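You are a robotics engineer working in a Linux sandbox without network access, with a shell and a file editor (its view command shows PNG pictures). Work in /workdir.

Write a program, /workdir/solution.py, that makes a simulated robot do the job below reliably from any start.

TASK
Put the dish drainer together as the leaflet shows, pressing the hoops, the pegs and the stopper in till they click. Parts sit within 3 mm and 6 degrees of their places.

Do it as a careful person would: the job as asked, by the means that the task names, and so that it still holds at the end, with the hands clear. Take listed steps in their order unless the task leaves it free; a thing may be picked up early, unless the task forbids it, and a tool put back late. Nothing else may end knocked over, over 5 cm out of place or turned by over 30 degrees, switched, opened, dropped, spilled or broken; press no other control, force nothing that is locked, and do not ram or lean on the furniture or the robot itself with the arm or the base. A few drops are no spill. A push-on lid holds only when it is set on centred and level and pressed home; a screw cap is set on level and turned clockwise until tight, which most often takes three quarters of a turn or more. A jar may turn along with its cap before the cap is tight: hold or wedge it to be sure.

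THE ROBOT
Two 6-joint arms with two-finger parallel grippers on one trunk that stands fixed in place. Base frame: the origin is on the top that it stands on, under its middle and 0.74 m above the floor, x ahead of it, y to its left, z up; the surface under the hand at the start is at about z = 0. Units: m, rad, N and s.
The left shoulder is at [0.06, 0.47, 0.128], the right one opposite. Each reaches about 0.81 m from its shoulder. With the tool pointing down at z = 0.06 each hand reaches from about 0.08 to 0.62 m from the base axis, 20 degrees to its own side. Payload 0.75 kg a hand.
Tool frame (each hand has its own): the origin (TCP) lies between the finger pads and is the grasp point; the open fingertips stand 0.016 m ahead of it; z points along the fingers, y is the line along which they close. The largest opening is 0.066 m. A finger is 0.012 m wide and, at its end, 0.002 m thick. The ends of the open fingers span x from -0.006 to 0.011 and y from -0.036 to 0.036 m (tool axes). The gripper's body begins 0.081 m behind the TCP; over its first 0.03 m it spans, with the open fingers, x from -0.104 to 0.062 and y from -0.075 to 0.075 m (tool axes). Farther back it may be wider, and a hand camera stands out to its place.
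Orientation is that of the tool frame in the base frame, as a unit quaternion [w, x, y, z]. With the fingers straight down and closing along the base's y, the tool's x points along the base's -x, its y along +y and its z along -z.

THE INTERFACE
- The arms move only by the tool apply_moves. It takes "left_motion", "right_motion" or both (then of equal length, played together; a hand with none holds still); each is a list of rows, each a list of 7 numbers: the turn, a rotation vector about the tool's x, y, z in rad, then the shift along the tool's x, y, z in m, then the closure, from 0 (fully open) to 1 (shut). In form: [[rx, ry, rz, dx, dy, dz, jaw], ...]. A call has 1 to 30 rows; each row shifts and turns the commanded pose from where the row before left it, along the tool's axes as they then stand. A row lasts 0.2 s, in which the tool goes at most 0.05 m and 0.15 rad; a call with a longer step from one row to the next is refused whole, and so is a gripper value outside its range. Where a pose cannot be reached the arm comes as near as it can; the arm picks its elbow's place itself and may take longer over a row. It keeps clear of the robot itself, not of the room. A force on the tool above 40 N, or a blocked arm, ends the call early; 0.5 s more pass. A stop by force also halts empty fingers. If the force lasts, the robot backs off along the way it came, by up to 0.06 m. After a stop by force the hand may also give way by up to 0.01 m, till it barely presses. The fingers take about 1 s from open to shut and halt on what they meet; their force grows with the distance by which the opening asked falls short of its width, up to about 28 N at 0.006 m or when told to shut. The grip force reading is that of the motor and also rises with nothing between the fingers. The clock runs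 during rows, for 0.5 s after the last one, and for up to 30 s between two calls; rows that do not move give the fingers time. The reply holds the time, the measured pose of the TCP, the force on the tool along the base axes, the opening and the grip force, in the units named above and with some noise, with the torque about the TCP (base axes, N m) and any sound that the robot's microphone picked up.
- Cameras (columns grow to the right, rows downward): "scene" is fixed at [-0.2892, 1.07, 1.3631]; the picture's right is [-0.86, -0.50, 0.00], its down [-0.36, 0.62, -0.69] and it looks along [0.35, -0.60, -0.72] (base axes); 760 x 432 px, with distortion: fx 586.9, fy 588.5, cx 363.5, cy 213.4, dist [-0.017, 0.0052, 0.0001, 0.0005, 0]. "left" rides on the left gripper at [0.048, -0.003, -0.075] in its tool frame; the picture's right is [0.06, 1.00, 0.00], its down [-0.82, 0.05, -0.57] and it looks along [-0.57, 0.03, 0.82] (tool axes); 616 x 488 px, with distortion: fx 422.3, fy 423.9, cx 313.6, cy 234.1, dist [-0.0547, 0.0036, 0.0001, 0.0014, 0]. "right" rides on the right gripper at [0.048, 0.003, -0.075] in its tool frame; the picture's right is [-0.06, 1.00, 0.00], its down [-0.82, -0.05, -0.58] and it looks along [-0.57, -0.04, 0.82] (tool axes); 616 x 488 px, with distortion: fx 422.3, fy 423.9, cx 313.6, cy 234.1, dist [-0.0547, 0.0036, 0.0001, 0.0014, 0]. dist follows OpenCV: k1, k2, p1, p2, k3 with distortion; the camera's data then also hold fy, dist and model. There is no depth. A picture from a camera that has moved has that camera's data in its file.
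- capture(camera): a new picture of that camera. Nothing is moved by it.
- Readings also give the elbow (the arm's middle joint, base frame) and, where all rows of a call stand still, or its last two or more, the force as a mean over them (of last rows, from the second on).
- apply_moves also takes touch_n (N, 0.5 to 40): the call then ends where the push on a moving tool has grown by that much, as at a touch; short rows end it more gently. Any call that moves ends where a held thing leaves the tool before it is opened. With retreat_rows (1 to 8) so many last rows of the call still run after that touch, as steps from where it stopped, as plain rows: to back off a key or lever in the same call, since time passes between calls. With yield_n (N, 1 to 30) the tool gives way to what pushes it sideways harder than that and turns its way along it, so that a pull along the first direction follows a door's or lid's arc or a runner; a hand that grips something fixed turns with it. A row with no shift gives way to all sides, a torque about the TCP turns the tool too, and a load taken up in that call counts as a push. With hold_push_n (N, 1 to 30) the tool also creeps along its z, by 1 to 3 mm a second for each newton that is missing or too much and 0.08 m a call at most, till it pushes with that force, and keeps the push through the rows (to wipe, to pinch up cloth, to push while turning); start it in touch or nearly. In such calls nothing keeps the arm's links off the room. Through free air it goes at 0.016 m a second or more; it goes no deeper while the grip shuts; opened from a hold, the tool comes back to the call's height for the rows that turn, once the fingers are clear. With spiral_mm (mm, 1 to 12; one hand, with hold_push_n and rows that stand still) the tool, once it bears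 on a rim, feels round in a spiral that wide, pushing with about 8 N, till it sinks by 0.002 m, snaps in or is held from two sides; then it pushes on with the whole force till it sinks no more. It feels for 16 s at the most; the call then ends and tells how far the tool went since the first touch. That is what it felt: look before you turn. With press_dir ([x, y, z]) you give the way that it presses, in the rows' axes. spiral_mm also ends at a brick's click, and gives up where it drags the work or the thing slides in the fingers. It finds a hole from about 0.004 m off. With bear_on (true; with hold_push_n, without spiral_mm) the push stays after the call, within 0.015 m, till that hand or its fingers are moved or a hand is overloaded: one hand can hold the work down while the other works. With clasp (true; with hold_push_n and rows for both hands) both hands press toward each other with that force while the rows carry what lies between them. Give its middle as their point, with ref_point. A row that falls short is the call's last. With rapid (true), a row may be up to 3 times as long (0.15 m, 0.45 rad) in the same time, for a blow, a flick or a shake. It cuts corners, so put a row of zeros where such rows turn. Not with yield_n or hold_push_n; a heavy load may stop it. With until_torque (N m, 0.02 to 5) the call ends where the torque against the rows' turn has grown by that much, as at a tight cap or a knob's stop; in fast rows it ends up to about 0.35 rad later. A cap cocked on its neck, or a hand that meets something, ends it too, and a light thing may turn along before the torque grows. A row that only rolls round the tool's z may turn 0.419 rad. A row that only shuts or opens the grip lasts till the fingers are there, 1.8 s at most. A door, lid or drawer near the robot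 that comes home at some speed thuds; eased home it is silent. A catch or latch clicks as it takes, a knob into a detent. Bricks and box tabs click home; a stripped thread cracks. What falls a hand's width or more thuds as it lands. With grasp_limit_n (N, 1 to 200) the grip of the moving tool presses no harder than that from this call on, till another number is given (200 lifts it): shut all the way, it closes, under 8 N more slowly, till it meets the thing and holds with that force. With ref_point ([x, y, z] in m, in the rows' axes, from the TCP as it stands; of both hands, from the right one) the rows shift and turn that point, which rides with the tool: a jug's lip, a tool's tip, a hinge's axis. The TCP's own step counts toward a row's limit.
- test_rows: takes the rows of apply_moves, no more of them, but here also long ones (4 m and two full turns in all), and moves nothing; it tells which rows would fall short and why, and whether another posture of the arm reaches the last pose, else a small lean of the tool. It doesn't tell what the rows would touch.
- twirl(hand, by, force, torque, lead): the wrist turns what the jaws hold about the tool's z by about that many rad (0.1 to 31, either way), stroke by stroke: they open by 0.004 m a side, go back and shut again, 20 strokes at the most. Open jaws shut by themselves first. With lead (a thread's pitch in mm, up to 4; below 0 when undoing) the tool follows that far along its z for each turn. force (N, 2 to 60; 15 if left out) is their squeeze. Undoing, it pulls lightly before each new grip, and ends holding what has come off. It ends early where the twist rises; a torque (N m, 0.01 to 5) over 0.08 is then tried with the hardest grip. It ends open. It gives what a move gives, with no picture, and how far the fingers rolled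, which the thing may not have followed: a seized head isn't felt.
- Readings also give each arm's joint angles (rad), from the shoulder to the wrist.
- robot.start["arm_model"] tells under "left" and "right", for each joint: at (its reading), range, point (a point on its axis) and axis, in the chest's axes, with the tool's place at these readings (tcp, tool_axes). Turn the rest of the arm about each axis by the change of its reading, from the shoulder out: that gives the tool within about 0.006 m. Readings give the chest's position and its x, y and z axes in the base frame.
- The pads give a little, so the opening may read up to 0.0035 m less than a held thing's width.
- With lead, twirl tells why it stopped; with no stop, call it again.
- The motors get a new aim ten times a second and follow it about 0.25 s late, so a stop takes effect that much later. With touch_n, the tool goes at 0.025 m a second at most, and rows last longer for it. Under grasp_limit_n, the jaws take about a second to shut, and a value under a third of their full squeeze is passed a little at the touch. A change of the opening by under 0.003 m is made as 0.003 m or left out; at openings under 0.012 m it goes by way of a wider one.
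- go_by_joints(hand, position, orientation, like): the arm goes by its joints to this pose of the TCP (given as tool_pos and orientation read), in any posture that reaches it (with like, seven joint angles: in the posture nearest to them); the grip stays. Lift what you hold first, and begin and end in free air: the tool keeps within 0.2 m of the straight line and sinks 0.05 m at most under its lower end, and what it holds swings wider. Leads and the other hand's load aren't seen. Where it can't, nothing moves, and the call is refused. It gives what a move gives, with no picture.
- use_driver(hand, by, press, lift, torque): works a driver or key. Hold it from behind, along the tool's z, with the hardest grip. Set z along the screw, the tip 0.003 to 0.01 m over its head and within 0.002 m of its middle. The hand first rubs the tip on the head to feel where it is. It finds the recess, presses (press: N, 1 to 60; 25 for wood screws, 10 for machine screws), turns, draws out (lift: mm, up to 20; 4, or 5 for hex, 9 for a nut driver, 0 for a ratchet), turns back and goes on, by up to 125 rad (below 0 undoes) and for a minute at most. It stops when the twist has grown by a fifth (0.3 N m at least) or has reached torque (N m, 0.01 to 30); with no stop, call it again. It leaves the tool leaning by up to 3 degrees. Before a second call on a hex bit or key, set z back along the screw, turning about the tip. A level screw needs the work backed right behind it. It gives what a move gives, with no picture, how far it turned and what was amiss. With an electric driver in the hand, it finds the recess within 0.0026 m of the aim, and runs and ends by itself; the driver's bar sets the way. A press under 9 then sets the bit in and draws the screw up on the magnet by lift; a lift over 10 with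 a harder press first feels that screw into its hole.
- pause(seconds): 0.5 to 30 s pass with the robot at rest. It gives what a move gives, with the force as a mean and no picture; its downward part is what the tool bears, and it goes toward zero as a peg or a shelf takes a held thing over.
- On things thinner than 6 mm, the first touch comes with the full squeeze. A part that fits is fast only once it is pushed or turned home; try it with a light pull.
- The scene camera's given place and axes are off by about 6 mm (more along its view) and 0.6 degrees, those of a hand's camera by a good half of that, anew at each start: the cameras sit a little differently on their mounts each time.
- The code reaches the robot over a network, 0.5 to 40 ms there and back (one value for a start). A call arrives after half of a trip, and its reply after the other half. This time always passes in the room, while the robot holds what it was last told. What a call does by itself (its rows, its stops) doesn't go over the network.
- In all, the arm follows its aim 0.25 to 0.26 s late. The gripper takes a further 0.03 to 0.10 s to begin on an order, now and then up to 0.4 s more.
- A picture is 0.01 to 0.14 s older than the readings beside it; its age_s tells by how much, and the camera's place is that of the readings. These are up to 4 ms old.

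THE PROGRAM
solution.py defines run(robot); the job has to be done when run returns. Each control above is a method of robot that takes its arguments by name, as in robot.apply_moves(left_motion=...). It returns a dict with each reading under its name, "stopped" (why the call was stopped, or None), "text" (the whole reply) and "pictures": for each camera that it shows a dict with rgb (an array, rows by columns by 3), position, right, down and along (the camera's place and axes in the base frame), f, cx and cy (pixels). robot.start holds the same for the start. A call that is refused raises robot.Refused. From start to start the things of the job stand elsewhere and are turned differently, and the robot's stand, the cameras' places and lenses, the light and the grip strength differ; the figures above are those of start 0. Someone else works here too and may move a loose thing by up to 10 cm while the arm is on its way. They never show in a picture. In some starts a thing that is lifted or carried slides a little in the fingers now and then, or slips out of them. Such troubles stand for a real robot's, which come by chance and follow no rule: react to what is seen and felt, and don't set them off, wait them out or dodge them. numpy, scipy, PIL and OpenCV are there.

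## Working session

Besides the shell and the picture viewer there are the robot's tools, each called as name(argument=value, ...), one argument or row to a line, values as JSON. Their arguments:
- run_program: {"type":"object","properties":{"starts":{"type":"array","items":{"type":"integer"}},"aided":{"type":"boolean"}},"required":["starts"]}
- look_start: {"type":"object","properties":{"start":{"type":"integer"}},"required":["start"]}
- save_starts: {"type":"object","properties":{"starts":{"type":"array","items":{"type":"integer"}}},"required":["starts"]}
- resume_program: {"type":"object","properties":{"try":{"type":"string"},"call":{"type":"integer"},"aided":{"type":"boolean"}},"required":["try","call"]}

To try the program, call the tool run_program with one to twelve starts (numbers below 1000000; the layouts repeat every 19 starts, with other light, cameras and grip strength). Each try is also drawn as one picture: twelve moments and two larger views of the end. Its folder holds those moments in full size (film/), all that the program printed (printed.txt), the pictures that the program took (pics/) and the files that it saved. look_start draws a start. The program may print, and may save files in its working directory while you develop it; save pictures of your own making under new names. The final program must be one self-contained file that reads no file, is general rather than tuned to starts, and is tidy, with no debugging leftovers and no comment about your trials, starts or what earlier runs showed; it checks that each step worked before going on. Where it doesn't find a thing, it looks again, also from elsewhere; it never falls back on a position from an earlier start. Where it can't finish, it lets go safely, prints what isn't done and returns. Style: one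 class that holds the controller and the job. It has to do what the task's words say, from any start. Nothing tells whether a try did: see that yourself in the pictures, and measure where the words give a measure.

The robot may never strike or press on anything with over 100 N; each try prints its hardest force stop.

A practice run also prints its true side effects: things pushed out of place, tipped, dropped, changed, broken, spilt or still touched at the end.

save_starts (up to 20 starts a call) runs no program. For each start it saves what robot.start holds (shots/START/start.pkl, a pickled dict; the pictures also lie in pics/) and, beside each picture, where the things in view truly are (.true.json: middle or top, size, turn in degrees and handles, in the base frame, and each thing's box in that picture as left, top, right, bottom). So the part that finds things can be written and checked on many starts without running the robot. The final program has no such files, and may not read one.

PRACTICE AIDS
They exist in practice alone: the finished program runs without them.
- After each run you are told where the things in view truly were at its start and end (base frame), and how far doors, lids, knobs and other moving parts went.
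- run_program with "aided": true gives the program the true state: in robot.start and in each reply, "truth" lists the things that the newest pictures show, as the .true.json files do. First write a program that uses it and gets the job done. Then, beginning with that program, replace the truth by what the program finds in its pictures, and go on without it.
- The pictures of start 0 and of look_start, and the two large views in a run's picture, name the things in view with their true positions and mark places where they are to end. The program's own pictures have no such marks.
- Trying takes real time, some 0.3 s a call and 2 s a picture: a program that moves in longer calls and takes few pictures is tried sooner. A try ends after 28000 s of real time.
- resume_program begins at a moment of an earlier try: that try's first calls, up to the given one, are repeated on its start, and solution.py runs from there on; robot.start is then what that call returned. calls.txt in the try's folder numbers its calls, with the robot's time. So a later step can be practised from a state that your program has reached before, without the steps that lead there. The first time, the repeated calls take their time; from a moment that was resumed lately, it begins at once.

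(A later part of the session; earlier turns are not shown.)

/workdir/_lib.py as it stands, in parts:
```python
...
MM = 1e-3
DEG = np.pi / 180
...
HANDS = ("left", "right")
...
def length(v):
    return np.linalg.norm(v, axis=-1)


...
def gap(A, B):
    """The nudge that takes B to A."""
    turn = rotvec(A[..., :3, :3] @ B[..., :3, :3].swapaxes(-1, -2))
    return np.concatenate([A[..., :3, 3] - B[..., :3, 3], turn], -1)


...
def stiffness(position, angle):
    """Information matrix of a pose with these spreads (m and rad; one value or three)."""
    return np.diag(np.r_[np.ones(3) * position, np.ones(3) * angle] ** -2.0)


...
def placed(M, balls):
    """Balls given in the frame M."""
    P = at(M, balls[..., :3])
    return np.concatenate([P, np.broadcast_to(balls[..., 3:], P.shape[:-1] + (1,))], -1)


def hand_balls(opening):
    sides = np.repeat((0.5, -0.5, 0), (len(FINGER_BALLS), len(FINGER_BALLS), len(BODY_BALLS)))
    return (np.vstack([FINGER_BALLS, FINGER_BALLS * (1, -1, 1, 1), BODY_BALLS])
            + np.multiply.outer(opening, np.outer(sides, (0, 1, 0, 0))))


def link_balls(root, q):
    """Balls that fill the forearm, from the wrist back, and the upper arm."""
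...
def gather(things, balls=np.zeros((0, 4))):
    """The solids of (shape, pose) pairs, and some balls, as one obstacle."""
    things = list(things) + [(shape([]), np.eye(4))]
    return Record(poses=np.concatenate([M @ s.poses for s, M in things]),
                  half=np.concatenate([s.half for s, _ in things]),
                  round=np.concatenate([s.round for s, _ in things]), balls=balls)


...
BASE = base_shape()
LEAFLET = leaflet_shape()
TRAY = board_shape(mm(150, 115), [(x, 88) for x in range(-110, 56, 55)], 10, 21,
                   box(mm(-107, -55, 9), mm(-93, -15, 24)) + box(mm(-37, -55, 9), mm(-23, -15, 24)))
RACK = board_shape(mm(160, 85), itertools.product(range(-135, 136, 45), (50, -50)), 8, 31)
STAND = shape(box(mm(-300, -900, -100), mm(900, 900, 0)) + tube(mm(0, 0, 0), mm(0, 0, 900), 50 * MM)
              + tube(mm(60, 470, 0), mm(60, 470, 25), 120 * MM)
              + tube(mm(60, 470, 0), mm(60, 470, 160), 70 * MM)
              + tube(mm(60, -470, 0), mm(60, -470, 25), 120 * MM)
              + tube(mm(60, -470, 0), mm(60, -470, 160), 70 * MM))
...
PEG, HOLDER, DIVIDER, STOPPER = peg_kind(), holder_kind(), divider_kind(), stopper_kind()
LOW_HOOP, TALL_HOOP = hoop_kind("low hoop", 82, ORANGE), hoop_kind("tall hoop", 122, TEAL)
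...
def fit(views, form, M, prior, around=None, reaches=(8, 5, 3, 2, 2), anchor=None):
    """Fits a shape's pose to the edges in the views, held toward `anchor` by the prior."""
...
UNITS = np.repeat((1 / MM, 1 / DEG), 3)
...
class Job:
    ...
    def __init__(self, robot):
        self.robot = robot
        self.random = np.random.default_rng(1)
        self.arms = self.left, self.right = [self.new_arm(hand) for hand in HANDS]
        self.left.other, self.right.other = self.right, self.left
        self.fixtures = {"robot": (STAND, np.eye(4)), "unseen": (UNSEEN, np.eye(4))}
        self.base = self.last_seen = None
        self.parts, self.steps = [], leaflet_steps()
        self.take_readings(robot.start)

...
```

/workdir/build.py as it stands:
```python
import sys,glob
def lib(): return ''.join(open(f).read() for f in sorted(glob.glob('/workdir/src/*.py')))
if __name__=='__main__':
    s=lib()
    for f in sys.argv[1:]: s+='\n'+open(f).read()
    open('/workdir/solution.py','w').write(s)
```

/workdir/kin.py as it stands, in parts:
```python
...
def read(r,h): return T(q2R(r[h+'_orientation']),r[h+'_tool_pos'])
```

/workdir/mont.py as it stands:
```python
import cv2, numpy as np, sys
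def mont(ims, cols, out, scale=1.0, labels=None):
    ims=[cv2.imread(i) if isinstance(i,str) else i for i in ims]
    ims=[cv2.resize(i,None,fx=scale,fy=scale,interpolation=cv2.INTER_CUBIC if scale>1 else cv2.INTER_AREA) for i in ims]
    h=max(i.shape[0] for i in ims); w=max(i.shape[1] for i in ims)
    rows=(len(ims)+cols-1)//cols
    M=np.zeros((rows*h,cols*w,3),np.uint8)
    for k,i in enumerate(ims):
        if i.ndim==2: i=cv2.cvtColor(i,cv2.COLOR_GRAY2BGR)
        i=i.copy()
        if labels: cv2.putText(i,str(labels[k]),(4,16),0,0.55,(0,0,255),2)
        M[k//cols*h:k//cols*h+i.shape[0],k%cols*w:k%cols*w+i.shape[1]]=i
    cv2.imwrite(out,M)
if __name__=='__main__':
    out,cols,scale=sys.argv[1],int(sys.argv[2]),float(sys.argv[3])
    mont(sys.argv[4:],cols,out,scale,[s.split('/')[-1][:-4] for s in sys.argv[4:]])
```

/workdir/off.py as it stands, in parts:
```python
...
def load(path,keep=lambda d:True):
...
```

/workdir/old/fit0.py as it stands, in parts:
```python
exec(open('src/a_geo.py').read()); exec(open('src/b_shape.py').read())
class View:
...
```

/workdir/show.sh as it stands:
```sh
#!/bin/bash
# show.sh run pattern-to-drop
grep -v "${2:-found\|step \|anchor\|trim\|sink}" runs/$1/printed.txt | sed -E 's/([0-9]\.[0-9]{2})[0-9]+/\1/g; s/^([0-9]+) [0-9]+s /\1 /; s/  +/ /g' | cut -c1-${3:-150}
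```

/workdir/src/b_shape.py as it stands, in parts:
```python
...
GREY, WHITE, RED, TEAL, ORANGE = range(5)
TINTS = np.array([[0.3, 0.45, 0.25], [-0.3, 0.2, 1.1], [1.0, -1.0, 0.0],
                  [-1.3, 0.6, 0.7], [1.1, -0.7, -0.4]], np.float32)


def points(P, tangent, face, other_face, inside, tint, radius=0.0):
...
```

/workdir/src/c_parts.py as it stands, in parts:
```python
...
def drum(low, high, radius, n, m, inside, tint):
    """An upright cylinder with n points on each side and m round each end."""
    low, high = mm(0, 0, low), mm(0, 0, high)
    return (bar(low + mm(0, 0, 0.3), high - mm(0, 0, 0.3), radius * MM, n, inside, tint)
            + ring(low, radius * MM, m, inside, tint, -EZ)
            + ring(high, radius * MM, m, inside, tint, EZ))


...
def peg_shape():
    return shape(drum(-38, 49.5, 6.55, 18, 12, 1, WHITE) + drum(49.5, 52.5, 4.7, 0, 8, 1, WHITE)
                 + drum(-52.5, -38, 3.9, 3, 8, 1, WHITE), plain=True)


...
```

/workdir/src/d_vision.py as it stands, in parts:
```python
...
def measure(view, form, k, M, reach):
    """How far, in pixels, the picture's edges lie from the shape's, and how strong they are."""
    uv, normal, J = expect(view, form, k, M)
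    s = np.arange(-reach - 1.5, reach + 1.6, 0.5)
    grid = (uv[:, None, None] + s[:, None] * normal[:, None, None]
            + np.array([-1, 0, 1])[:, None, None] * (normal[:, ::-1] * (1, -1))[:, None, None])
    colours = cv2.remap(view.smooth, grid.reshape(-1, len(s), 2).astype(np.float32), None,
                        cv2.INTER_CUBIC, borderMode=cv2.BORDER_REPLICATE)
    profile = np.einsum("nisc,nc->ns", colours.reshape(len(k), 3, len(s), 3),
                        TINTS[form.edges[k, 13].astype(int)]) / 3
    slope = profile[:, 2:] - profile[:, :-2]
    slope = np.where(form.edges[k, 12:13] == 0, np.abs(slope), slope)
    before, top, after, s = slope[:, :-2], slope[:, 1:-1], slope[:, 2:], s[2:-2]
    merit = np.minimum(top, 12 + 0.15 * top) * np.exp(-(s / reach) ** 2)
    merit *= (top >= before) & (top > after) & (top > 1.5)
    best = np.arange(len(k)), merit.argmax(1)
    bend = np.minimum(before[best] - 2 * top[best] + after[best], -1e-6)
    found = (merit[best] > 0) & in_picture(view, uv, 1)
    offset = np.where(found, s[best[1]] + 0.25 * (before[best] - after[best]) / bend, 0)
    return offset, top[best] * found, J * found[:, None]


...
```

```bash
cd /workdir; ls runs | tail -15; for s in 0 2 4 5 6 11 20; do echo "== $s"; grep -c . runs/009_start$s/printed.txt; grep "SETBACK\|NOT DONE" runs/009_start$s/printed.txt | sort | uniq -c; done; cat a11.py; ./show.sh 009_start2 | awk '$1>=262 && $1<=300'
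```

```text
008_start1
008_start11
008_start2
008_start3
008_start6
009_start0
009_start11
009_start2
009_start20
009_start3
009_start4
009_start5
009_start6
009_start7
009_start8
== 0
116
      1 NOT DONE ['peg', 'peg', 'peg', 'peg', 'low hoop', 'low hoop', 'low hoop', 'low hoop', 'tall hoop', 'tall hoop', 'tall hoop', 'holder', 'holder', 'divider', 'divider']
      5 SETBACK the peg does not show in the fingers
      1 SETBACK the stopper does not show in the fingers
== 2
1341
      1 NOT DONE ['stopper', 'low hoop', 'low hoop']
      2 SETBACK no stopper is to be seen
      1 SETBACK the holder does not show in the fingers
      2 SETBACK the left arm was stopped: stopped in row 2 (left hand): the force on the tool passed its limit at 40 N (the readings are from after the stop); the commanded pose is now the measured one
      3 SETBACK the low hoop does not click
      5 SETBACK the low hoop is not where it was
      1 SETBACK the peg does not show in the fingers
== 4
97
      1 NOT DONE ['peg', 'peg', 'peg', 'peg', 'low hoop', 'low hoop', 'low hoop', 'low hoop', 'tall hoop', 'tall hoop', 'tall hoop', 'holder', 'holder', 'divider', 'divider']
      5 SETBACK the peg does not show in the fingers
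== 5
584
      1 NOT DONE ['peg']
      2 SETBACK no peg is to be seen
      1 SETBACK the holder does not show in the fingers
      2 SETBACK the low hoop has shifted in the fingers
      2 SETBACK the peg does not show in the fingers
      1 SETBACK the tall hoop is not where it was
== 6
96
      1 NOT DONE ['peg', 'peg', 'peg', 'peg', 'low hoop', 'low hoop', 'low hoop', 'low hoop', 'tall hoop', 'tall hoop', 'tall hoop', 'holder', 'holder', 'divider', 'divider']
      5 SETBACK the peg does not show in the fingers
== 11
111
      1 NOT DONE ['stopper', 'peg', 'peg', 'peg', 'low hoop', 'low hoop', 'low hoop', 'low hoop', 'tall hoop', 'tall hoop', 'tall hoop', 'holder', 'holder', 'divider', 'divider']
      1 SETBACK no hand can take the stopper and seat it
      8 SETBACK the peg does not show in the fingers
== 20
637
      1 NOT DONE []
      1 SETBACK no peg is to be seen
      3 SETBACK the peg does not show in the fingers
from pf import *
ims=[]
for run,ns in (('009_start0',(148,151,153)),('009_start6',(150,153,155)),('009_start4',(132,135,137)),('009_start11',(157,160,162))):
    L=load('runs/'+run,lambda d:d['n'] in ns)
    for v in L['V']:
        v.cam=v.anchored; M=[h for h in v.held if h][0][1]; u=project(v,M[:3,3])
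        ims.append(draw(v,[(PEG.form,M)],1.1,None,(u[0]-120,u[1]-140,240,280),False))
mont(ims,6,'v/a.png')
262 shut 0.01 0.01 30.3 [-0.19 0.29 -0.38 -0.13 -0.04 -0.37]
271 refit low hoop 170 0.78 [-0.03 0.53 -0.12 -0.03 -1.07 -0.59]
277 dip 3.71 -2.1 [ 0.35 -1.16 14.22 0.57 0.09 0.16]
278 dip 2.12 0.6 [ 0.2 -0.83 12.63 0.66 0.16 0.17]
279 dip 2.12 4.5 [ 0.2 -0.83 12.63 0.66 0.16 0.17]
280 dip -5.82 -1.0 [0.24 1.28 4.67 1.72 0.31 0.01]
282 press 3.51 [-0.1 -0.8 5.1] [ 0.37 -2.42 4.09 -0.75 -4.41 0.44] 11.1 [ 0.15 0.41 2.01 -0. 0.03 0.12]
283 press 3.41 [-1.6 3.7 6.2] [ 0.37 -2.35 4.31 -0.74 -4.7 0.44] 11.1 [ 0.15 0.41 1.91 -0. 0.03 0.12]
284 press 3.41 [-1.3 2.1 9.7] [ 0.26 -2.84 5.15 -0.74 -5.04 0.32] 11.1 [ 0.07 0.53 1.91 -0. 0.03 0.12]
285 press 3.30 [-1.3 3.9 10.8] [-0.06 -1.76 3.67 1.01 -3.68 1.26] 11.1 [ 0.38 0.59 1.8 0.07 -0.05 0.03]
286 press 3.32 [-3.8 8.6 13.3] [ 0.83 1.39 -1.7 -0.99 2.02 1.03] 11.1 [0.25 0.7 1.82 0.24 0.1 0.11]
287 press 3.09 [-3.2 9.8 14.9] [ 0.37 4.4 -6.03 3.27 8.03 1.47] 11.1 [ 1.07 1.42 1.6 0.55 -0.09 0.01]
288 press 2.59 [-1.5 4.2 19.4] [-0.09 5.41 -6.1 2.48 4.45 -3.28] 11.1 [ 0.79 0.44 1.1 0.4 -0.08 0.27]
289 press 1.72 [ 0.8 -4.2 24.1] [ 2.39 6.06 -4.19 -0.23 2.58 -0.38] 11.1 [1.25 0.71 0.22 0.41 0.08 0.27]
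293 refit low hoop 55 0.8 [0.11 0.13 0.49 0.64 0.21 0.05]
293 check True [0.11 0.13 0.49 0.64 0.21 0.05]
293 fingertips left 0.0 [0.25 0.01 0.1 ]
297 press 8.21 [-3.6 10.9 -1.5] [ 0.69 9.56 -3.37 -1.39 4.46 0.81] 0.0 
298 press 8.21 [-3.8 10.6 2.2] [ 0.69 9.56 -3.37 -1.39 4.46 0.81] 0.0 
299 press 8.20 [-4.1 10.6 5.6] [ 0.23 8.55 -1.64 -0.41 2.02 0.18] 0.0 
300 press 8.20 [-4.1 8.6 9.5] [ 0.23 8.55 -1.64 -0.41 2.02 0.18] 0.0 
```

```bash
cd /workdir; ./show.sh 009_start2 | awk '$1>=300 && $1<=350'; grep -n "snap\|thud" runs/009_start2/printed.txt | cut -c1-120 | head -40
```

```text
300 press 8.20 [-4.1 8.6 9.5] [ 0.23 8.55 -1.64 -0.41 2.02 0.18] 0.0 
301 press 8.17 [-3.8 7.8 14.8] [-1.61 9.09 -2.43 4.06 2.57 -2.16] 0.0 
302 press 8.18 [-1.2 2.5 18.5] [-1.23 10.48 -4.8 3.07 5.27 -1.58] 0.0 
303 press 8.19 [-0.8 3.5 27.1] [-0.23 7.53 0.1 0.58 -0.42 -0.46] 0.0 
304 press 8.18 [ 3.6 -7.6 35.8] [-0.61 6.15 2.45 1.57 -3.11 -1.04] 0.0 
306 fingertips left 0.0 [0.25 0.03 0.1 ]
310 press 7.95 [-2.3 4.9 1.5] [ 0.14 6.71 -1.15 -0.15 -1.09 0.04] 0.0 
311 press 7.96 [-4.2 9.7 2.6] [ 0.2 9.99 -6.49 -0.34 5.43 0.3 ] 0.0 
312 press 7.96 [0.5 1.2 9.3] [ 0.2 9.99 -6.49 -0.34 5.43 0.3 ] 0.0 
313 press 7.95 [ 0.8 1.6 16.4] [-0.26 9.04 -4.93 0.63 3.08 -0.39] 0.0 
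314 press 7.94 [ 3. -6.9 24. ] [-0.25 5.43 0.96 0.83 -3.66 -0.59] 0.0 
315 press 7.93 [ 2.1 -4.7 24. ] [-0.84 4.02 3.29 1.81 -6.3 -1.41] 0.0 
316 press 7.94 [ 0.3 -1.2 23.3] [-0.37 4.96 1.74 0.83 -3.96 -0.72] 0.0 
317 press 7.94 [ 2.2 -3.6 25.4] [-0.37 4.96 1.74 0.83 -3.96 -0.72] 0.0 
318 press 8.04 [ 1.7 -4.5 26.5] [-0.37 4.89 1.5 0.83 -3.66 -0.7 ] 0.0 
319 press 8.04 [ 1.5 -2.8 28.2] [-0.37 4.89 1.5 0.83 -3.66 -0.7 ] 0.0 
320 press 8.04 [ 1.1 -2.9 29.8] [-0.37 4.89 1.5 0.83 -3.66 -0.7 ] 0.0 
321 press 8.05 [-1.6 4.5 28.4] [ 0.03 6.17 -0.61 -0.15 -1.1 -0.08] 0.0 
322 press 8.05 [-0.1 2. 31.4] [ 0.03 6.17 -0.61 -0.15 -1.1 -0.08] 0.0 
323 press 8.05 [-2.3 5. 31.8] [ 0.03 6.17 -0.61 -0.15 -1.1 -0.08] 0.0 
324 press 8.05 [-0.4 1.2 37.1] [ 0.03 6.17 -0.61 -0.15 -1.1 -0.08] 0.0 
326 fingertips left 0.0 [ 0.26 -0.01 0.1 ]
330 press 8.41 [-4.3 12.6 -0.9] [ 0.86 10.02 -3.79 -1.42 4.42 0.9 ] 0.0 
331 press 8.41 [-1.9 2.8 3.3] [ 0.86 10.02 -3.79 -1.42 4.42 0.9 ] 0.0 
332 press 8.41 [-2.7 10.4 7. ] [ 0.96 10.61 -4.81 -1.41 4.85 1.02] 0.0 
333 press 8.41 [ 1.6 -3.8 17.1] [ 0.96 10.61 -4.81 -1.41 4.85 1.02] 0.0 
334 press 8.38 [ 2.4 -7.9 24.1] [-0.62 8.19 -0.51 2.28 0.53 -0.88] 0.0 
335 press 8.37 [ 4.5 -9.3 28.7] [-1. 6.62 2.24 3.27 -2.38 -1.39] 0.0 
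336 press 8.37 [-0.7 1.8 23.9] [-1. 6.62 2.24 3.27 -2.38 -1.39] 0.0 
337 press 8.37 [ 1. -2.1 27.5] [-1. 6.62 2.24 3.27 -2.38 -1.39] 0.0 
338 press 8.40 [ 2.2 -2.7 29.2] [ 0.77 6. 3.22 -1.19 -3.03 0.62] 0.0 
339 press 8.40 [ 1. -1.5 28.6] [ 0.77 6. 3.22 -1.19 -3.03 0.62] 0.0 
340 press 8.40 [-2.6 9. 25.4] [ 0.77 6. 3.22 -1.19 -3.03 0.62] 0.0 
341 press 8.40 [-5.2 13.8 26.8] [ 0.77 6. 3.22 -1.19 -3.03 0.62] 0.0 
342 press 8.40 [-4.1 13.4 28.9] [ 0.88 6.58 2.2 -1.19 -2.6 0.74] 0.0 
343 press 8.40 [-6. 16.2 29.7] [ 0.3 11.5 -6.32 0.32 6.47 0.31] 0.0 
344 press 8.40 [ 0.6 -1.4 39.4] [ 0.3 11.5 -6.32 0.32 6.47 0.31] 0.0 
346 fingertips left 0.0 [0.25 0.01 0.1 ]
350 press 10.19 [ 0.7 -0.7 3.6] [ 0.7 0.59 5.39 0.03 -6. 0.45] 0.0 
61:   # 126 ['heard: snap']
110:   # 177 ['heard: snap']
138:   # 212 ['heard: snap']
166:   # 249 ['heard: snap']
203:   # 290 ['heard: snap']
610:   # 564 ['heard: snap', 'stops so far: 2, the hardest at 40 N']
730:   # 670 ['heard: snap', 'stops so far: 2, the hardest at 40 N']
796:   # 709 ['heard: snap', 'stops so far: 2, the hardest at 40 N']
859:   # 747 ['heard: snap', 'stops so far: 2, the hardest at 40 N']
929:   # 788 ['heard: snap', 'stops so far: 2, the hardest at 40 N']
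```

```bash
cd /workdir; cat > tr.py <<'E'
import pickle,sys,numpy as np
np.set_printoptions(precision=3,suppress=True,linewidth=200)
def trace(run):
    L=pickle.load(open('runs/'+run+'/log.pkl','rb')); last={}; out=[]
    for n,(name,kw,r) in enumerate([('s',None,L['start'])]+L['log']):
        if name not in('capture','s'): continue
        for t in r.get('truth',[]):
            if 'centre' not in t: continue
            p=np.array(t['centre']); k=t['name']
            tools=[np.array(r[h+'_tool_pos']) for h in('left','right')]
            if k in last and np.linalg.norm(p-last[k][1])>0.004:
                out.append((k,last[k][0],n,last[k][1],p,min(np.linalg.norm(p-x) for x in tools),last[k][2]))
            last[k]=(n,p,min(np.linalg.norm(p-x) for x in tools))
    return out
if __name__=='__main__':
    for run in sys.argv[1:]:
        print('==',run)
        for k,a,b,p,q,d,d0 in trace(run):
            if d>0.065 and d0>0.065: print(k,a,b,p,q,'%.3f'%d)
E
python3 - <<'E'
import pickle
L=pickle.load(open('/workdir/runs/009_start5/log.pkl','rb'))
for t in L['start']['truth']: print(t)
E
python3 tr.py 009_start0 009_start2 009_start4 009_start5 009_start6 009_start11 009_start20 2>&1 | cut -c1-150
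```

```text
{'name': 'drainer base', 'centre': [0.378, 0.081, 0.018], 'size': [0.36, 0.26, 0.036], 'yaw': -91.0, 'tilt': 0, 'foot_top_z': [0.0, 0.036]}
{'name': 'cutlery holder', 'centre': [0.513, -0.224, 0.057], 'size': [0.054, 0.072, 0.095], 'yaw': 133.0, 'tilt': 0, 'foot_top_z': [0.009, 0.104]}
{'name': 'cutlery divider', 'centre': [0.343, -0.31, 0.066], 'size': [0.047, 0.008, 0.114], 'yaw': -90.0, 'tilt': 0, 'foot_top_z': [0.009, 0.123]}
{'name': 'cutlery holder', 'centre': [0.306, -0.408, 0.054], 'size': [0.054, 0.072, 0.095], 'yaw': 104.0, 'tilt': 12, 'foot_top_z': [0.0, 0.107]}
{'name': 'cutlery divider', 'centre': [0.273, -0.31, 0.066], 'size': [0.047, 0.008, 0.114], 'yaw': -90.0, 'tilt': 0, 'foot_top_z': [0.009, 0.123]}
{'name': 'tall plate hoop', 'centre': [0.503, 0.396, 0.07], 'size': [0.012, 0.108, 0.122], 'yaw': -4.0, 'tilt': 0, 'foot_top_z': [0.009, 0.131]}
{'name': 'tall plate hoop', 'centre': [0.458, 0.399, 0.07], 'size': [0.012, 0.108, 0.122], 'yaw': -4.0, 'tilt': 0, 'foot_top_z': [0.009, 0.131]}
{'name': 'tall plate hoop', 'centre': [0.413, 0.402, 0.07], 'size': [0.012, 0.108, 0.122], 'yaw': -4.0, 'tilt': 0, 'foot_top_z': [0.009, 0.131]}
{'name': 'low plate hoop', 'centre': [0.368, 0.406, 0.05], 'size': [0.012, 0.108, 0.082], 'yaw': -4.0, 'tilt': 0, 'foot_top_z': [0.009, 0.091]}
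{'name': 'low plate hoop', 'centre': [0.323, 0.409, 0.05], 'size': [0.012, 0.108, 0.082], 'yaw': -4.0, 'tilt': 0, 'foot_top_z': [0.009, 0.091]}
{'name': 'low plate hoop', 'centre': [0.278, 0.412, 0.05], 'size': [0.012, 0.108, 0.082], 'yaw': -4.0, 'tilt': 0, 'foot_top_z': [0.009, 0.091]}
{'name': 'low plate hoop', 'centre': [0.233, 0.415, 0.05], 'size': [0.012, 0.108, 0.082], 'yaw': -4.0, 'tilt': 0, 'foot_top_z': [0.009, 0.091]}
{'name': 'glass peg', 'centre': [0.263, -0.187, 0.062], 'size': [0.013, 0.013, 0.105], 'yaw': -90.0, 'tilt': 0, 'foot_top_z': [0.009, 0.114]}
{'name': 'glass peg', 'centre': [0.318, -0.187, 0.062], 'size': [0.013, 0.013, 0.105], 'yaw': -90.0, 'tilt': 0, 'foot_top_z': [0.009, 0.114]}
{'name': 'glass peg', 'centre': [0.373, -0.187, 0.062], 'size': [0.013, 0.013, 0.105], 'yaw': -90.0, 'tilt': 0, 'foot_top_z': [0.009, 0.114]}
{'name': 'glass peg', 'centre': [0.428, -0.187, 0.062], 'size': [0.013, 0.013, 0.105], 'yaw': -90.0, 'tilt': 0, 'foot_top_z': [0.009, 0.114]}
== 009_start0
Traceback (most recent call last):
  File "/workdir/tr.py", line 18, in <module>
    for k,a,b,p,q,d,d0 in trace(run):
                          ~~~~~^^^^^
  File "/workdir/tr.py", line 10, in trace
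    tools=[np.array(r[h+'_tool_pos']) for h in('left','right')]
                    ~^^^^^^^^^^^^^^^
KeyError: 'left_tool_pos'
```

```bash
cd /workdir; cat > tr.py <<'E'
import pickle,sys,numpy as np
from scipy.optimize import linear_sum_assignment
np.set_printoptions(precision=3,suppress=True,linewidth=200)
def trace(run):
    """things seen at a place where none of that name had been seen before, away from both tools"""
    L=pickle.load(open('runs/'+run+'/log.pkl','rb')); known=[]; tools=None
    for n,(name,kw,r) in enumerate([('s',None,L['start'])]+L['log']):
        if 'left_tool_pos' in r: tools=[np.array(r[h+'_tool_pos']) for h in('left','right')]
        if name not in('capture','s'): continue
        for t in r.get('truth',[]):
            if 'centre' not in t: continue
            p=np.array(t['centre']); k=t['name']; d=min(np.linalg.norm(p-x) for x in tools)
            if not any(a==k and np.linalg.norm(p-b)<0.004 for a,b in known):
                if d>0.065:
                    known.append((k,p))
                    if n: print(n,k,p,t['yaw'],t['tilt'],'%.3f'%d)
if __name__=='__main__':
    for run in sys.argv[1:]:
        print('==',run); trace(run)
E
python3 tr.py 009_start0 009_start2 009_start4 009_start5 009_start6 009_start11 009_start20 2>&1 | cut -c1-150
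```

```text
== 009_start0
== 009_start2
131 glass peg [0.122 0.12  0.073] 3.0 0 0.073
182 glass peg [0.187 0.134 0.073] 18.0 0 0.091
217 glass peg [0.251 0.148 0.073] 20.0 0 0.094
253 glass peg [0.316 0.162 0.073] 21.0 0 0.089
293 low plate hoop [0.248 0.009 0.061] 12.0 0 0.090
553 low plate hoop [0.282 0.017 0.062] 12.0 0 0.098
674 low plate hoop [0.351 0.031 0.061] 12.0 0 0.098
714 tall plate hoop [ 0.146 -0.012  0.081] 12.0 0 0.102
752 tall plate hoop [ 0.18  -0.005  0.081] -168.0 0 0.112
792 tall plate hoop [0.214 0.002 0.081] -168.0 0 0.100
876 cutlery holder [0.411 0.108 0.054] 12.0 0 0.078
915 cutlery holder [0.43  0.02  0.054] -169.0 0 0.085
982 cutlery divider [0.41  0.108 0.067] -169.0 0 0.108
1023 cutlery divider [0.431 0.021 0.067] 11.0 0 0.097
== 009_start4
== 009_start5
182 glass peg [0.466 0.224 0.073] -3.0 0 0.092
234 glass peg [0.465 0.158 0.073] -6.0 0 0.097
271 glass peg [0.463 0.092 0.073] -2.0 0 0.088
341 low plate hoop [0.329 0.127 0.061] 89.0 0 0.105
378 low plate hoop [0.328 0.092 0.061] 89.0 0 0.093
418 low plate hoop [0.327 0.057 0.061] -92.0 0 0.084
462 low plate hoop [0.326 0.022 0.061] 89.0 0 0.105
498 tall plate hoop [0.331 0.232 0.081] 89.0 0 0.111
548 tall plate hoop [0.33  0.197 0.081] 89.0 0 0.111
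586 tall plate hoop [0.33  0.162 0.081] -91.0 0 0.111
622 cutlery holder [ 0.387 -0.053  0.054] -91.0 0 0.085
669 cutlery holder [ 0.297 -0.051  0.054] 89.0 0 0.088
712 cutlery divider [ 0.387 -0.053  0.067] 88.0 0 0.106
786 cutlery divider [ 0.297 -0.052  0.067] -92.0 0 0.109
== 009_start6
== 009_start11
22 cutlery holder [ 0.508 -0.409  0.054] 22.0 9 0.387
132 glass peg [0.481 0.206 0.073] 14.0 0 0.087
== 009_start20
162 glass peg [ 0.408 -0.072  0.073] 85.0 0 0.091
216 glass peg [ 0.342 -0.066  0.073] -57.0 0 0.091
266 glass peg [ 0.276 -0.061  0.073] 48.0 0 0.093
326 glass peg [ 0.211 -0.055  0.073] -155.0 0 0.093
364 low plate hoop [0.32  0.071 0.061] -5.0 0 0.093
402 low plate hoop [0.285 0.074 0.061] -5.0 0 0.094
444 low plate hoop [0.25  0.077 0.061] -5.0 0 0.093
482 low plate hoop [0.215 0.08  0.061] -5.0 0 0.101
519 tall plate hoop [0.424 0.062 0.081] -5.0 0 0.083
555 tall plate hoop [0.39  0.065 0.082] 175.0 0 0.113
613 tall plate hoop [0.355 0.068 0.081] 175.0 0 0.114
648 cutlery holder [0.136 0.024 0.054] 175.0 0 0.080
685 cutlery holder [0.144 0.115 0.054] 175.0 0 0.081
736 cutlery divider [0.137 0.024 0.067] 175.0 0 0.104
802 cutlery divider [0.144 0.115 0.067] 175.0 0 0.105
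```

```bash
cd /workdir; cat pf.py | head -40; cat > hf.py <<'E'
from off import *
KINDS={k.name:k for k in (PEG,HOLDER,DIVIDER,STOPPER,LOW_HOOP,TALL_HOOP)}
FORMS={'robot':STAND,'leaflet':LEAFLET,'tray':TRAY,'rack':RACK}
def around_of(L,v,skip=None):
    things=[(FORMS[k],M) for k,M in L['fixtures'].items() if k in FORMS]+[(BASE,v.base)]
    things+=[(KINDS[n].form,M) for n,M in v.parts if skip is None or np.abs(M-skip).max()>1e-9]
    o=1-HANDS.index(v.hand); root=L['cal'][HANDS[o]][3]
    balls=np.vstack([placed(v.tools[o],hand_balls(v.openings[o])),link_balls(root,v.qs[o])])
    return gather(things,balls)
def held_groups(run,kinds):
    def keep(d):
        h=d['held'][1-HANDS.index(d['hand'])]; return bool(h) and h[0] in kinds
    L=load('runs/'+run,keep); G=[]
    for v in L['V']:
        v.cam=v.anchored; v.h=v.held[1-HANDS.index(v.hand)]
        if G and G[-1][-1].hand==v.hand and np.abs(G[-1][-1].h[1]-v.h[1]).max()<3e-4 and len(G[-1])<3 and v.n-G[-1][-1].n<6: G[-1].append(v)
        else: G.append([v])
    return L,G
if __name__=='__main__':
    kinds=sys.argv[1].split(',')
    for run in sys.argv[2:]:
        L,G=held_groups(run,kinds)
        for g in G:
            name,M=g[-1].h; a=around_of(L,g[-1],M)
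            f=fit(g,KINDS[name].form,M,stiffness(3*MM,3*DEG),a,(10,7,5,3,2,2))
            print(run,g[-1].n,len(g),name,f.hits,'%.2f'%f.share,gap(f.pose,M)*UNITS)
E
python3 hf.py peg 009_start0 009_start2 009_start4 009_start5 009_start6 009_start11 009_start20 > o1.txt; cat o1.txt
```

```text
from off import *
def truth_of(L):
    T={}
    for name,kw,r in L['log']:
        for t in r.get('truth') or []: T[(t['name'],tuple(t['centre']))]=t
    return list(T.values())
def world(L):
    t=[t for t in truth_of(L) if 'base' in t['name']][0]; return L['base']@inv(upright(*t['centre'][:2],0,t['yaw']*DEG))
def ortho(v,M,ax,rng,res=0.25,gamma=.8,step=10):
    a=np.arange(rng[0],rng[1],res); b=np.arange(rng[3],rng[2],-res); A,B=np.meshgrid(a,b); P=np.zeros(A.shape+(3,)); P[...,ax[0]]=A*MM; P[...,ax[1]]=B*MM
    uv=project(v,at(M,P.reshape(-1,3))).reshape(A.shape+(2,)).astype(np.float32); im=cv2.remap(v.rgb,uv,None,cv2.INTER_CUBIC)[:,:,::-1]; im=(255*(im/255.)**gamma).astype(np.uint8).copy(); ov=im.copy()
    for t in range(-400,400,step):
        x=int((t-rng[0])/res); cv2.line(ov,(x,0),(x,2000),(255,0,0),1); cv2.putText(im,str(t),(x+1,im.shape[0]-3),0,.35,(0,0,255)); y=int((rng[3]-t)/res); cv2.line(ov,(0,y),(2000,y),(255,0,0),1); cv2.putText(im,str(t),(1,y-1),0,.35,(0,0,255))
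    return cv2.addWeighted(im,.75,ov,.25,0)
def pfit(items,builder,g,fixed=(),sched=(8,8,6,5,4,3,3,2,2,2),pinfo=None,prior=3,quiet=False):
    """items: list of [views, M, around]"""
    names=[k for k in g if k not in fixed]; g=dict(g); pinfo=stiffness(.005,.05) if pinfo is None else pinfo; M0=[it[1] for it in items]
    for reach in sched:
        S=builder(Record(**g)); Sd=[builder(Record(**{**g,k:g[k]+.01})) for k in names]; rows=[]; n=len(items); N=6*n+len(names)
        for i,(V,M,around) in enumerate(items):
            for v in V:
                k=samples(v,S,M,around)
                if not len(k): continue
                uv,nm,_=expect(v,S,k,M); d,st,J=measure(v,S,k,M,reach); A=np.zeros((len(k),N)); A[:,6*i:6*i+6]=J
                for j,s in enumerate(Sd): A[:,6*n+j]=np.sum((expect(v,s,k,M)[0]-uv)*nm,1)/.01*(st>0)
                rows.append((d,st,A))
        d,st,A=(np.concatenate(c) for c in zip(*rows)); x=np.zeros(N); P=np.zeros((N,N)); b=np.zeros(N)
        for i in range(n): P[6*i:6*i+6,6*i:6*i+6]=pinfo; b[6*i:6*i+6]=pinfo@gap(M0[i],items[i][1])
        P[6*n:,6*n:]=np.eye(len(names))/prior**2
        for c in(.8,.5,.3,.3):
            w=np.minimum(st/10,1)**2/(1+((d-A@x)/(c*reach))**2)**2; H=A.T@(A*w[:,None])+P; x=np.linalg.solve(H,A.T@(w*d)+b)
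        for i in range(n): items[i][1]=nudge(items[i][1],x[6*i:6*i+6])
        for k,y in zip(names,x[6*n:]): g[k]+=y
    r=d-A@x; ok=(st>2.5)&(abs(r)<1); sd=dict(zip(names,np.sqrt(np.diag(np.linalg.inv(H)))[6*n:]))
    if not quiet: print('inl %.2f n %d sd %.2f'%(ok.mean(),len(ok),r[ok].std()),' '.join('%s=%.2f'%(k,g[k])+('(%.2f)'%sd[k] if k in sd and sd[k]>.15 else '') for k in g))
    return g
def crops(V,form,M,size=170,z=2.5,n=8,around=None,gamma=.8):
    c=[(len(samples(v,form,M,around))/length(v.cam[:3,3]-M[:3,3])**.7,i) for i,v in enumerate(V)]; out=[]
    for _,i in sorted(c,reverse=True)[:n]:
        u=project(V[i],M[:3,3]); out.append(draw(V[i],[(form,M)],z,around,(u[0]-size/2,u[1]-size/2,size,size),False,gamma=gamma))
009_start0 153 3 peg 60 0.47 [ 0.34  0.1  -2.13  0.72  0.21 -0.  ]
009_start0 164 3 peg 52 0.39 [-0.11  1.24 -2.19  3.72  1.22 -0.01]
009_start0 173 3 peg 58 0.48 [ 0.44 -0.71  0.55 -0.67 -0.02 -0.  ]
009_start0 179 1 peg 13 0.27 [ 0.09 -0.35 -0.54  0.37  0.65 -0.  ]
009_start0 185 2 peg 39 0.53 [ 0.36 -1.15 -0.71 -0.41 -0.02 -0.  ]
009_start0 195 3 peg 68 0.54 [ 0.42 -1.07 -0.31 -0.4   0.15 -0.  ]
009_start2 113 3 peg 83 0.65 [ 1.65  1.34  0.11  0.66  0.88 -0.01]
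009_start2 150 3 peg 73 0.52 [ 1.01  1.22  0.11 -0.21  0.08  0.  ]
009_start2 158 3 peg 83 0.57 [ 0.83  1.02 -0.02  0.15 -0.17  0.  ]
009_start2 202 3 peg 97 0.67 [ 0.42  1.03 -0.19  0.02  0.37 -0.  ]
009_start2 237 3 peg 113 0.77 [ 0.33  0.73  0.19 -0.04  0.28  0.  ]
009_start4 132 1 peg 14 0.29 [ 0.01 -1.91 -2.99 -1.11  0.34 -0.01]
009_start4 137 2 peg 33 0.46 [ 0.44 -0.37  0.54  1.28 -0.23  0.01]
009_start4 147 3 peg 53 0.43 [ 0.45 -0.81  1.01  0.1  -0.52  0.  ]
009_start4 155 3 peg 46 0.36 [ 0.31 -0.84  0.88  0.65 -0.55 -0.  ]
009_start4 165 3 peg 68 0.51 [ 0.76 -2.26 -2.18 -0.17 -0.85 -0.  ]
009_start4 175 3 peg 59 0.46 [ 0.27  1.64 -0.01 -0.53 -1.04 -0.  ]
009_start5 145 3 peg 52 0.42 [ 1.09  0.25  0.63  0.17  0.21 -0.  ]
009_start5 155 3 peg 65 0.53 [ 0.94 -0.11  0.33  0.14  0.29  0.  ]
009_start5 161 1 peg 10 0.20 [ 0.73 -0.43  0.32  0.07 -0.1   0.  ]
009_start5 167 2 peg 56 0.71 [ 0.99 -0.35 -0.73 -1.07  0.29  0.  ]
009_start5 202 3 peg 69 0.64 [ 1.08  0.52 -2.07 -1.1   1.21 -0.  ]
009_start5 257 3 peg 96 0.69 [-0.45  1.13  1.02  0.25  0.39  0.  ]
009_start6 138 3 peg 51 0.40 [-0.19  0.04  1.24 -0.7   0.75  0.  ]
009_start6 146 3 peg 57 0.43 [ 0.03 -0.1   0.63 -0.7   0.5  -0.  ]
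009_start6 155 3 peg 37 0.25 [-0.   -0.34  0.44 -0.21  0.27 -0.  ]
009_start6 164 3 peg 39 0.25 [-0.32 -0.86  0.43 -0.69  0.63 -0.  ]
009_start6 172 3 peg 42 0.29 [ 0.67  0.32  1.17 -1.18  0.94 -0.  ]
009_start11 88 3 peg 64 0.50 [ 0.76 -0.79  0.6   0.22 -0.11 -0.  ]
009_start11 95 2 peg 40 0.45 [ 0.71  0.58 -0.82  2.5   0.12 -0.  ]
009_start11 98 1 peg 12 0.28 [ 0.43 -0.45 -0.19 -0.13  0.41  0.  ]
009_start11 107 3 peg 43 0.38 [ 0.65  0.03  0.61  1.49 -0.39 -0.  ]
009_start11 116 3 peg 78 0.62 [ 0.32  1.35  0.3   0.76 -0.31  0.  ]
009_start11 153 3 peg 68 0.51 [ 0.52  0.47 -0.48  0.18 -0.23  0.  ]
009_start11 162 3 peg 37 0.29 [ 0.66  0.46  0.89  0.37 -0.08  0.  ]
009_start11 171 3 peg 73 0.54 [ 0.4   0.36  0.08  0.21 -0.23  0.  ]
009_start11 180 3 peg 52 0.40 [ 0.05  1.53 -0.86  1.68  0.03  0.  ]
009_start11 188 3 peg 60 0.47 [ 0.17  0.58 -0.24  0.6  -0.13  0.  ]
009_start20 147 3 peg 70 0.56 [-0.05 -1.07  0.3   0.53  0.07  0.  ]
009_start20 183 3 peg 76 0.53 [-0.19 -0.41  0.54  0.27  0.38  0.  ]
009_start20 191 3 peg 75 0.60 [ 0.05 -0.58  0.62  0.25  0.55  0.  ]
009_start20 235 3 peg 69 0.53 [ 0.03 -1.02  1.13  0.9   0.03 -0.  ]
009_start20 243 3 peg 60 0.51 [-0.02 -1.2   0.12  0.66 -0.08 -0.  ]
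009_start20 252 3 peg 75 0.60 [ 0.14 -0.77  0.99  0.05  0.3  -0.  ]
009_start20 304 3 peg 89 0.66 [-0.08 -0.02 -0.17  0.25 -0.19 -0.  ]
```

```bash
cd /workdir; python3 - <<'E'
import re
p='src/d_vision.py'; s=open(p).read()
old=s[s.index('    profile = np.einsum("nisc'):s.index('    before, top, after, s =')]
new='''    profile = colours.reshape(len(k), 3, len(s), 3).mean(1)
    change = profile[:, 2:] - profile[:, :-2]
    slope = np.where(form.edges[k, 12:13] == 0, length(change @ CONTRAST),
                     np.einsum("nsc,nc->ns", change, TINTS[form.edges[k, 13].astype(int)]))
'''
s=s.replace(old,new); open(p,'w').write(s)
p='src/b_shape.py'; s=open(p).read()
s=s.replace('''[-1.3, 0.6, 0.7], [1.1, -0.7, -0.4]], np.float32)
''','''[-1.3, 0.6, 0.7], [1.1, -0.7, -0.4]], np.float32)
CONTRAST = np.c_[TINTS[GREY], TINTS[WHITE] - TINTS[GREY]]
'''); open(p,'w').write(s)
p='src/c_parts.py'; s=open(p).read()
s=s.replace('''drum(-38, 49.5, 6.55, 18, 12, 1, WHITE) + drum(49.5, 52.5, 4.7, 0, 8, 1, WHITE)
                 + drum(-52.5, -38, 3.9, 3, 8, 1, WHITE)''','''drum(-38, 49.5, 6.55, 18, 12, 0, WHITE) + drum(49.5, 52.5, 4.7, 0, 8, 0, WHITE)
                 + drum(-52.5, -38, 3.9, 3, 8, 0, WHITE)'''); open(p,'w').write(s)
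E
python3 hf.py peg 009_start0 009_start2 009_start4 009_start5 009_start6 009_start11 009_start20 > o2.txt; cat o2.txt
```

```text
009_start0 153 3 peg 112 0.88 [ 0.52 -0.78 -1.74 -0.74 -0.15  0.  ]
009_start0 164 3 peg 121 0.87 [ 0.36 -1.38 -0.61 -0.3  -0.29 -0.  ]
009_start0 173 3 peg 112 0.93 [ 0.45 -0.75 -0.58 -0.38 -0.3   0.  ]
009_start0 179 1 peg 43 0.90 [ 1.29 -0.08 -1.37  0.09 -0.47  0.  ]
009_start0 185 2 peg 67 0.91 [ 0.37 -1.03 -0.68 -0.43 -0.05 -0.  ]
009_start0 195 3 peg 113 0.89 [ 0.45 -1.02 -0.42 -0.39  0.21 -0.  ]
009_start2 113 3 peg 98 0.77 [ 1.59  1.27  0.04  0.49  0.97 -0.01]
009_start2 150 3 peg 121 0.87 [ 0.91  1.17  0.18 -0.31  0.34  0.  ]
009_start2 158 3 peg 120 0.83 [ 0.82  1.01 -0.44  0.07 -0.13  0.  ]
009_start2 202 3 peg 128 0.88 [ 0.42  1.03 -0.2   0.04  0.38 -0.  ]
009_start2 237 3 peg 124 0.84 [ 0.31  0.75  0.44 -0.1   0.24  0.  ]
009_start4 132 1 peg 43 0.91 [ 1.78  0.44 -0.4   0.88 -0.38  0.01]
009_start4 137 2 peg 69 0.97 [ 0.42  0.49 -0.25  1.13 -0.26  0.01]
009_start4 147 3 peg 112 0.92 [ 0.48 -0.5   0.42  0.54 -0.38  0.  ]
009_start4 155 3 peg 114 0.89 [ 0.31 -0.8   0.49  0.51 -0.62 -0.  ]
009_start4 165 3 peg 117 0.89 [ 0.34 -0.56  0.54  0.54 -0.79 -0.  ]
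009_start4 175 3 peg 121 0.94 [ 0.67 -0.52  0.47  0.82 -0.51 -0.  ]
009_start5 145 3 peg 116 0.92 [ 1.19  0.46  0.23  0.05  0.36 -0.  ]
009_start5 155 3 peg 118 0.95 [ 1.01  0.   -0.05  0.16  0.26  0.  ]
009_start5 161 1 peg 45 0.92 [ 1.36  0.5  -0.57  0.48 -0.15 -0.  ]
009_start5 167 2 peg 76 0.96 [ 0.9   0.12 -0.36  1.15  0.15 -0.  ]
009_start5 202 3 peg 93 0.87 [ 1.1   0.84 -1.99 -0.59  1.26  0.  ]
009_start5 257 3 peg 100 0.72 [-0.44  1.13  0.97  0.27  0.4   0.  ]
009_start6 138 3 peg 97 0.76 [-0.21  0.07  1.25 -0.66  0.69  0.  ]
009_start6 146 3 peg 112 0.85 [-0.19 -0.46  0.59 -0.24  0.44 -0.  ]
009_start6 155 3 peg 125 0.85 [-0.2  -0.59  0.36 -0.45  0.47 -0.  ]
009_start6 164 3 peg 129 0.82 [-0.41 -0.94  0.82 -0.06  0.26 -0.  ]
009_start6 172 3 peg 95 0.64 [ 0.56  0.11  0.92 -0.57  0.77 -0.  ]
009_start11 88 3 peg 120 0.92 [ 0.73 -0.23  0.54  1.14 -0.16 -0.  ]
009_start11 95 2 peg 80 0.90 [ 0.87 -0.37  0.01  1.04 -0.13 -0.  ]
009_start11 98 1 peg 40 0.93 [ 0.87  0.08 -0.1  -0.49  0.6   0.  ]
009_start11 107 3 peg 96 0.82 [ 0.83  0.89  0.02  0.79 -0.8  -0.  ]
009_start11 116 3 peg 115 0.91 [ 0.54 -0.5   0.69  1.13 -0.37  0.01]
009_start11 153 3 peg 108 0.82 [ 0.53  0.48 -0.04  0.35 -0.34  0.  ]
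009_start11 162 3 peg 111 0.87 [ 0.68  0.52  1.01  0.62 -0.23  0.  ]
009_start11 171 3 peg 114 0.84 [ 0.51  0.37 -0.03  0.31 -0.05  0.  ]
009_start11 180 3 peg 111 0.85 [ 0.14  0.43  1.04  0.26 -0.25  0.  ]
009_start11 188 3 peg 116 0.90 [ 0.2   0.42  0.32  1.   -0.13  0.  ]
009_start20 147 3 peg 88 0.70 [-0.05 -1.07  0.08  0.5   0.07  0.  ]
009_start20 183 3 peg 101 0.70 [-0.24 -0.41 -0.22  0.28  0.48  0.  ]
009_start20 191 3 peg 103 0.81 [ 0.05 -0.69  0.48  0.24  0.6   0.  ]
009_start20 235 3 peg 107 0.81 [ 0.02 -1.02  1.06  0.91  0.08 -0.  ]
009_start20 243 3 peg 103 0.88 [-0.03 -1.15  0.15  0.61 -0.02 -0.  ]
009_start20 252 3 peg 104 0.81 [ 0.14 -0.7   0.14  0.02  0.33 -0.  ]
009_start20 304 3 peg 119 0.89 [-0.15  0.01  1.    0.24 -0.07  0.  ]
```

```bash
cd /workdir; python3 hf.py "stopper,holder,divider" 009_start0 009_start2 009_start4 009_start5 009_start6 009_start11 009_start20 008_start3 2>&1 | cut -c4-; python3 hf.py "low hoop,tall hoop" 009_start2 009_start5 009_start20 | cut -c4-
```

```text
_start0 85 2 stopper 41 0.50 [ 0.46  0.43  0.64  2.21 -1.19  0.4 ]
_start0 91 2 stopper 47 0.64 [-0.81  0.91  1.67  1.1  -0.68 -2.11]
_start0 94 1 stopper 29 0.83 [ 0.77 -0.35 -0.11  0.2  -0.51  1.23]
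_start0 111 2 stopper 61 0.82 [-0.45 -1.11 -0.53  0.21  1.02  0.01]
_start0 114 1 stopper 23 0.85 [-0.57 -1.92  0.18 -0.3   0.34  0.  ]
_start2 814 3 holder 82 0.52 [ 1.1   0.95  0.38  0.41  0.6  -0.48]
_start2 823 3 holder 0 0.00 [0. 0. 0. 0. 0. 0.]
_start2 829 3 holder 0 0.00 [0. 0. 0. 0. 0. 0.]
_start2 838 3 holder 88 0.55 [ 1.    0.42  0.25  0.27  0.71 -0.18]
_start2 899 3 holder 110 0.62 [-0.81 -1.44  0.23 -0.61  0.04  0.26]
_start2 932 2 divider 65 0.87 [ 0.55  0.24 -0.81 -0.17  0.64  0.39]
_start2 935 1 divider 22 0.96 [-0.12  0.59 -0.24 -0.27 -0.45 -0.36]
_start2 952 3 divider 150 0.74 [-0.24  0.05  0.4  -0.11  0.16  0.52]
_start2 1000 3 divider 139 0.74 [ 0.62 -1.18 -0.3   0.18  1.51 -0.28]
_start4 82 2 stopper 54 0.69 [-0.7   0.85 -0.69  0.14  0.69  0.21]
_start4 85 1 stopper 33 0.94 [-0.17 -0.27 -0.14  0.1   0.36 -0.03]
_start4 102 3 stopper 81 0.88 [-0.11 -0.2  -0.49  0.17 -0.37  0.  ]
_start5 83 2 stopper 57 0.77 [-0.46  0.41 -0.48  0.01  1.4  -0.63]
_start5 87 1 stopper 29 0.78 [-0.13 -0.3   0.52  0.68 -0.18  0.75]
_start5 103 3 stopper 70 0.84 [-0.37  0.15 -0.29  0.19  0.7  -0.  ]
_start5 608 3 holder 59 0.60 [-0.42  0.95  0.04 -0.28  0.26  0.03]
_start5 641 1 holder 32 0.80 [ 0.18  0.36  1.05  0.41 -0.47 -0.33]
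_start5 646 2 holder 55 0.60 [-0.16 -0.47 -0.66 -0.18 -0.32  0.04]
_start5 654 3 holder 62 0.66 [ 1.32  0.07 -1.05  0.19 -1.37 -0.93]
_start5 688 3 divider 163 0.84 [ 0.78 -0.09  0.92  0.32 -0.01  0.94]
_start5 732 3 divider 138 0.69 [-0.6   1.21  1.09  0.34 -0.52  0.09]
_start5 764 3 divider 137 0.84 [-0.55  0.21  0.3  -0.43 -0.05  0.21]
_start6 85 2 stopper 44 0.59 [ 0.89 -0.4   0.28  2.47 -0.94  1.64]
_start6 88 1 stopper 28 0.88 [ 0.18 -0.86  0.33 -0.45  0.17 -0.35]
_start6 104 3 stopper 96 0.90 [ 0.14 -0.17  1.01  2.37  0.22  0.01]
_start20 85 2 stopper 45 0.67 [ 0.01 -0.25 -0.06  1.35 -0.16 -0.62]
_start20 88 1 stopper 26 0.93 [-0.39 -0.35 -0.84  0.58 -0.71  0.72]
_start20 106 3 stopper 95 0.90 [ 0.3   0.3   1.22 -0.44  0.38 -0.  ]
_start20 633 3 holder 109 0.71 [-0.13  0.71 -1.86  0.64  0.23  0.  ]
_start20 669 3 holder 79 0.60 [-0.97  0.49 -0.6   1.09  0.39  0.1 ]
_start20 704 3 divider 151 0.89 [ 0.82 -0.96 -0.65 -0.06 -0.21  0.7 ]
_start20 753 2 divider 82 0.77 [-0.12 -1.81  0.15 -0.59 -0.47 -0.1 ]
_start20 756 1 divider 19 0.79 [ 0.04  0.2   0.86 -0.02 -0.08  0.07]
_start20 776 3 divider 124 0.80 [-0.3   0.46 -1.56 -0.48  0.03 -0.06]
_start3 111 2 stopper 67 0.78 [ 0.22  0.76 -0.53  1.17 -1.59 -1.13]
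_start3 114 1 stopper 34 0.83 [ 0.07  1.23  0.82 -0.79  0.48 -0.73]
_start3 131 3 stopper 60 0.65 [-0.18 -1.53 -1.44 -0.02  0.65  0.  ]
_start3 385 3 holder 104 0.65 [-1.08 -1.2   0.34 -0.06 -0.14  0.23]
_start3 422 2 divider 97 0.86 [-0.49 -0.12  0.88  0.43 -0.43  0.27]
_start3 424 1 divider 59 0.79 [-0.32 -2.66  0.64  0.23 -0.84  0.2 ]
_start3 465 2 holder 53 0.88 [-0.33  0.09 -0.17  0.59  0.12  0.01]
_start3 467 1 holder 25 0.60 [ 0.29  0.39  0.28  0.24 -0.53  0.06]
_start3 513 3 divider 155 0.86 [-0.34 -0.11  0.69 -0.55  0.12 -0.07]
_start2 271 3 low hoop 170 0.78 [-0.03  0.52 -0.1  -0.04 -1.07 -0.59]
_start2 534 3 low hoop 145 0.92 [-0.46  0.38 -0.83  0.18 -0.43  0.14]
_start2 656 3 low hoop 140 0.67 [ 0.1   0.2   0.53  0.15 -0.36 -0.34]
_start2 694 3 tall hoop 222 0.89 [ 0.49  1.28  0.12  0.2  -1.74 -0.23]
_start2 733 3 tall hoop 181 0.80 [-1.28  0.68 -0.11  0.24  0.71 -0.05]
_start2 771 3 tall hoop 194 0.83 [-0.67  0.79 -0.59  0.11  0.14 -0.52]
_start5 314 3 low hoop 136 0.61 [-0.33  0.06 -2.18 -1.33 -0.33  0.25]
_start5 323 3 low hoop 224 0.96 [ 0.18 -0.07  0.05  0.58 -0.16  0.17]
_start5 359 3 low hoop 172 0.84 [ 0.1  -0.47  0.28 -0.44 -0.43 -0.02]
_start5 397 3 low hoop 202 0.91 [-0.86 -0.33  0.36  0.59  0.3   0.21]
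_start5 437 3 low hoop 119 0.62 [ 2.93 -1.12 -1.12 -0.24 -2.36 -0.04]
_start5 446 3 low hoop 172 0.87 [-2.63  0.14 -3.53  0.8   1.92 -0.49]
_start5 478 2 tall hoop 189 0.92 [-0.29  0.66 -0.9  -0.27  0.32 -0.01]
_start5 481 1 tall hoop 95 0.88 [-0.46  0.33 -0.48  0.18  0.14  0.22]
_start5 532 3 tall hoop 264 0.92 [-0.07 -0.47 -0.15 -0.59 -0.04  0.19]
_start5 568 3 tall hoop 246 0.91 [ 0.57 -0.76 -0.49 -0.55 -0.16  0.16]
_start20 346 3 low hoop 174 0.92 [ 0.1   0.22 -0.53 -0.13  0.74  0.09]
_start20 383 3 low hoop 190 0.92 [-0.12  0.03 -0.87 -0.35  0.33  0.08]
_start20 421 3 low hoop 163 0.85 [-0.04  0.18 -0.52  0.04  0.3   0.01]
_start20 463 3 low hoop 207 0.90 [ 0.67 -0.31 -0.79  0.09  0.12  0.01]
_start20 501 3 tall hoop 261 0.90 [ 0.05  0.46 -1.   -0.6  -0.1   0.32]
_start20 540 3 tall hoop 260 0.87 [-0.09  0.25 -0.73 -0.2   0.34 -0.01]
_start20 591 3 tall hoop 259 0.88 [-1.1   0.37 -0.79  0.01  0.03  0.09]
```

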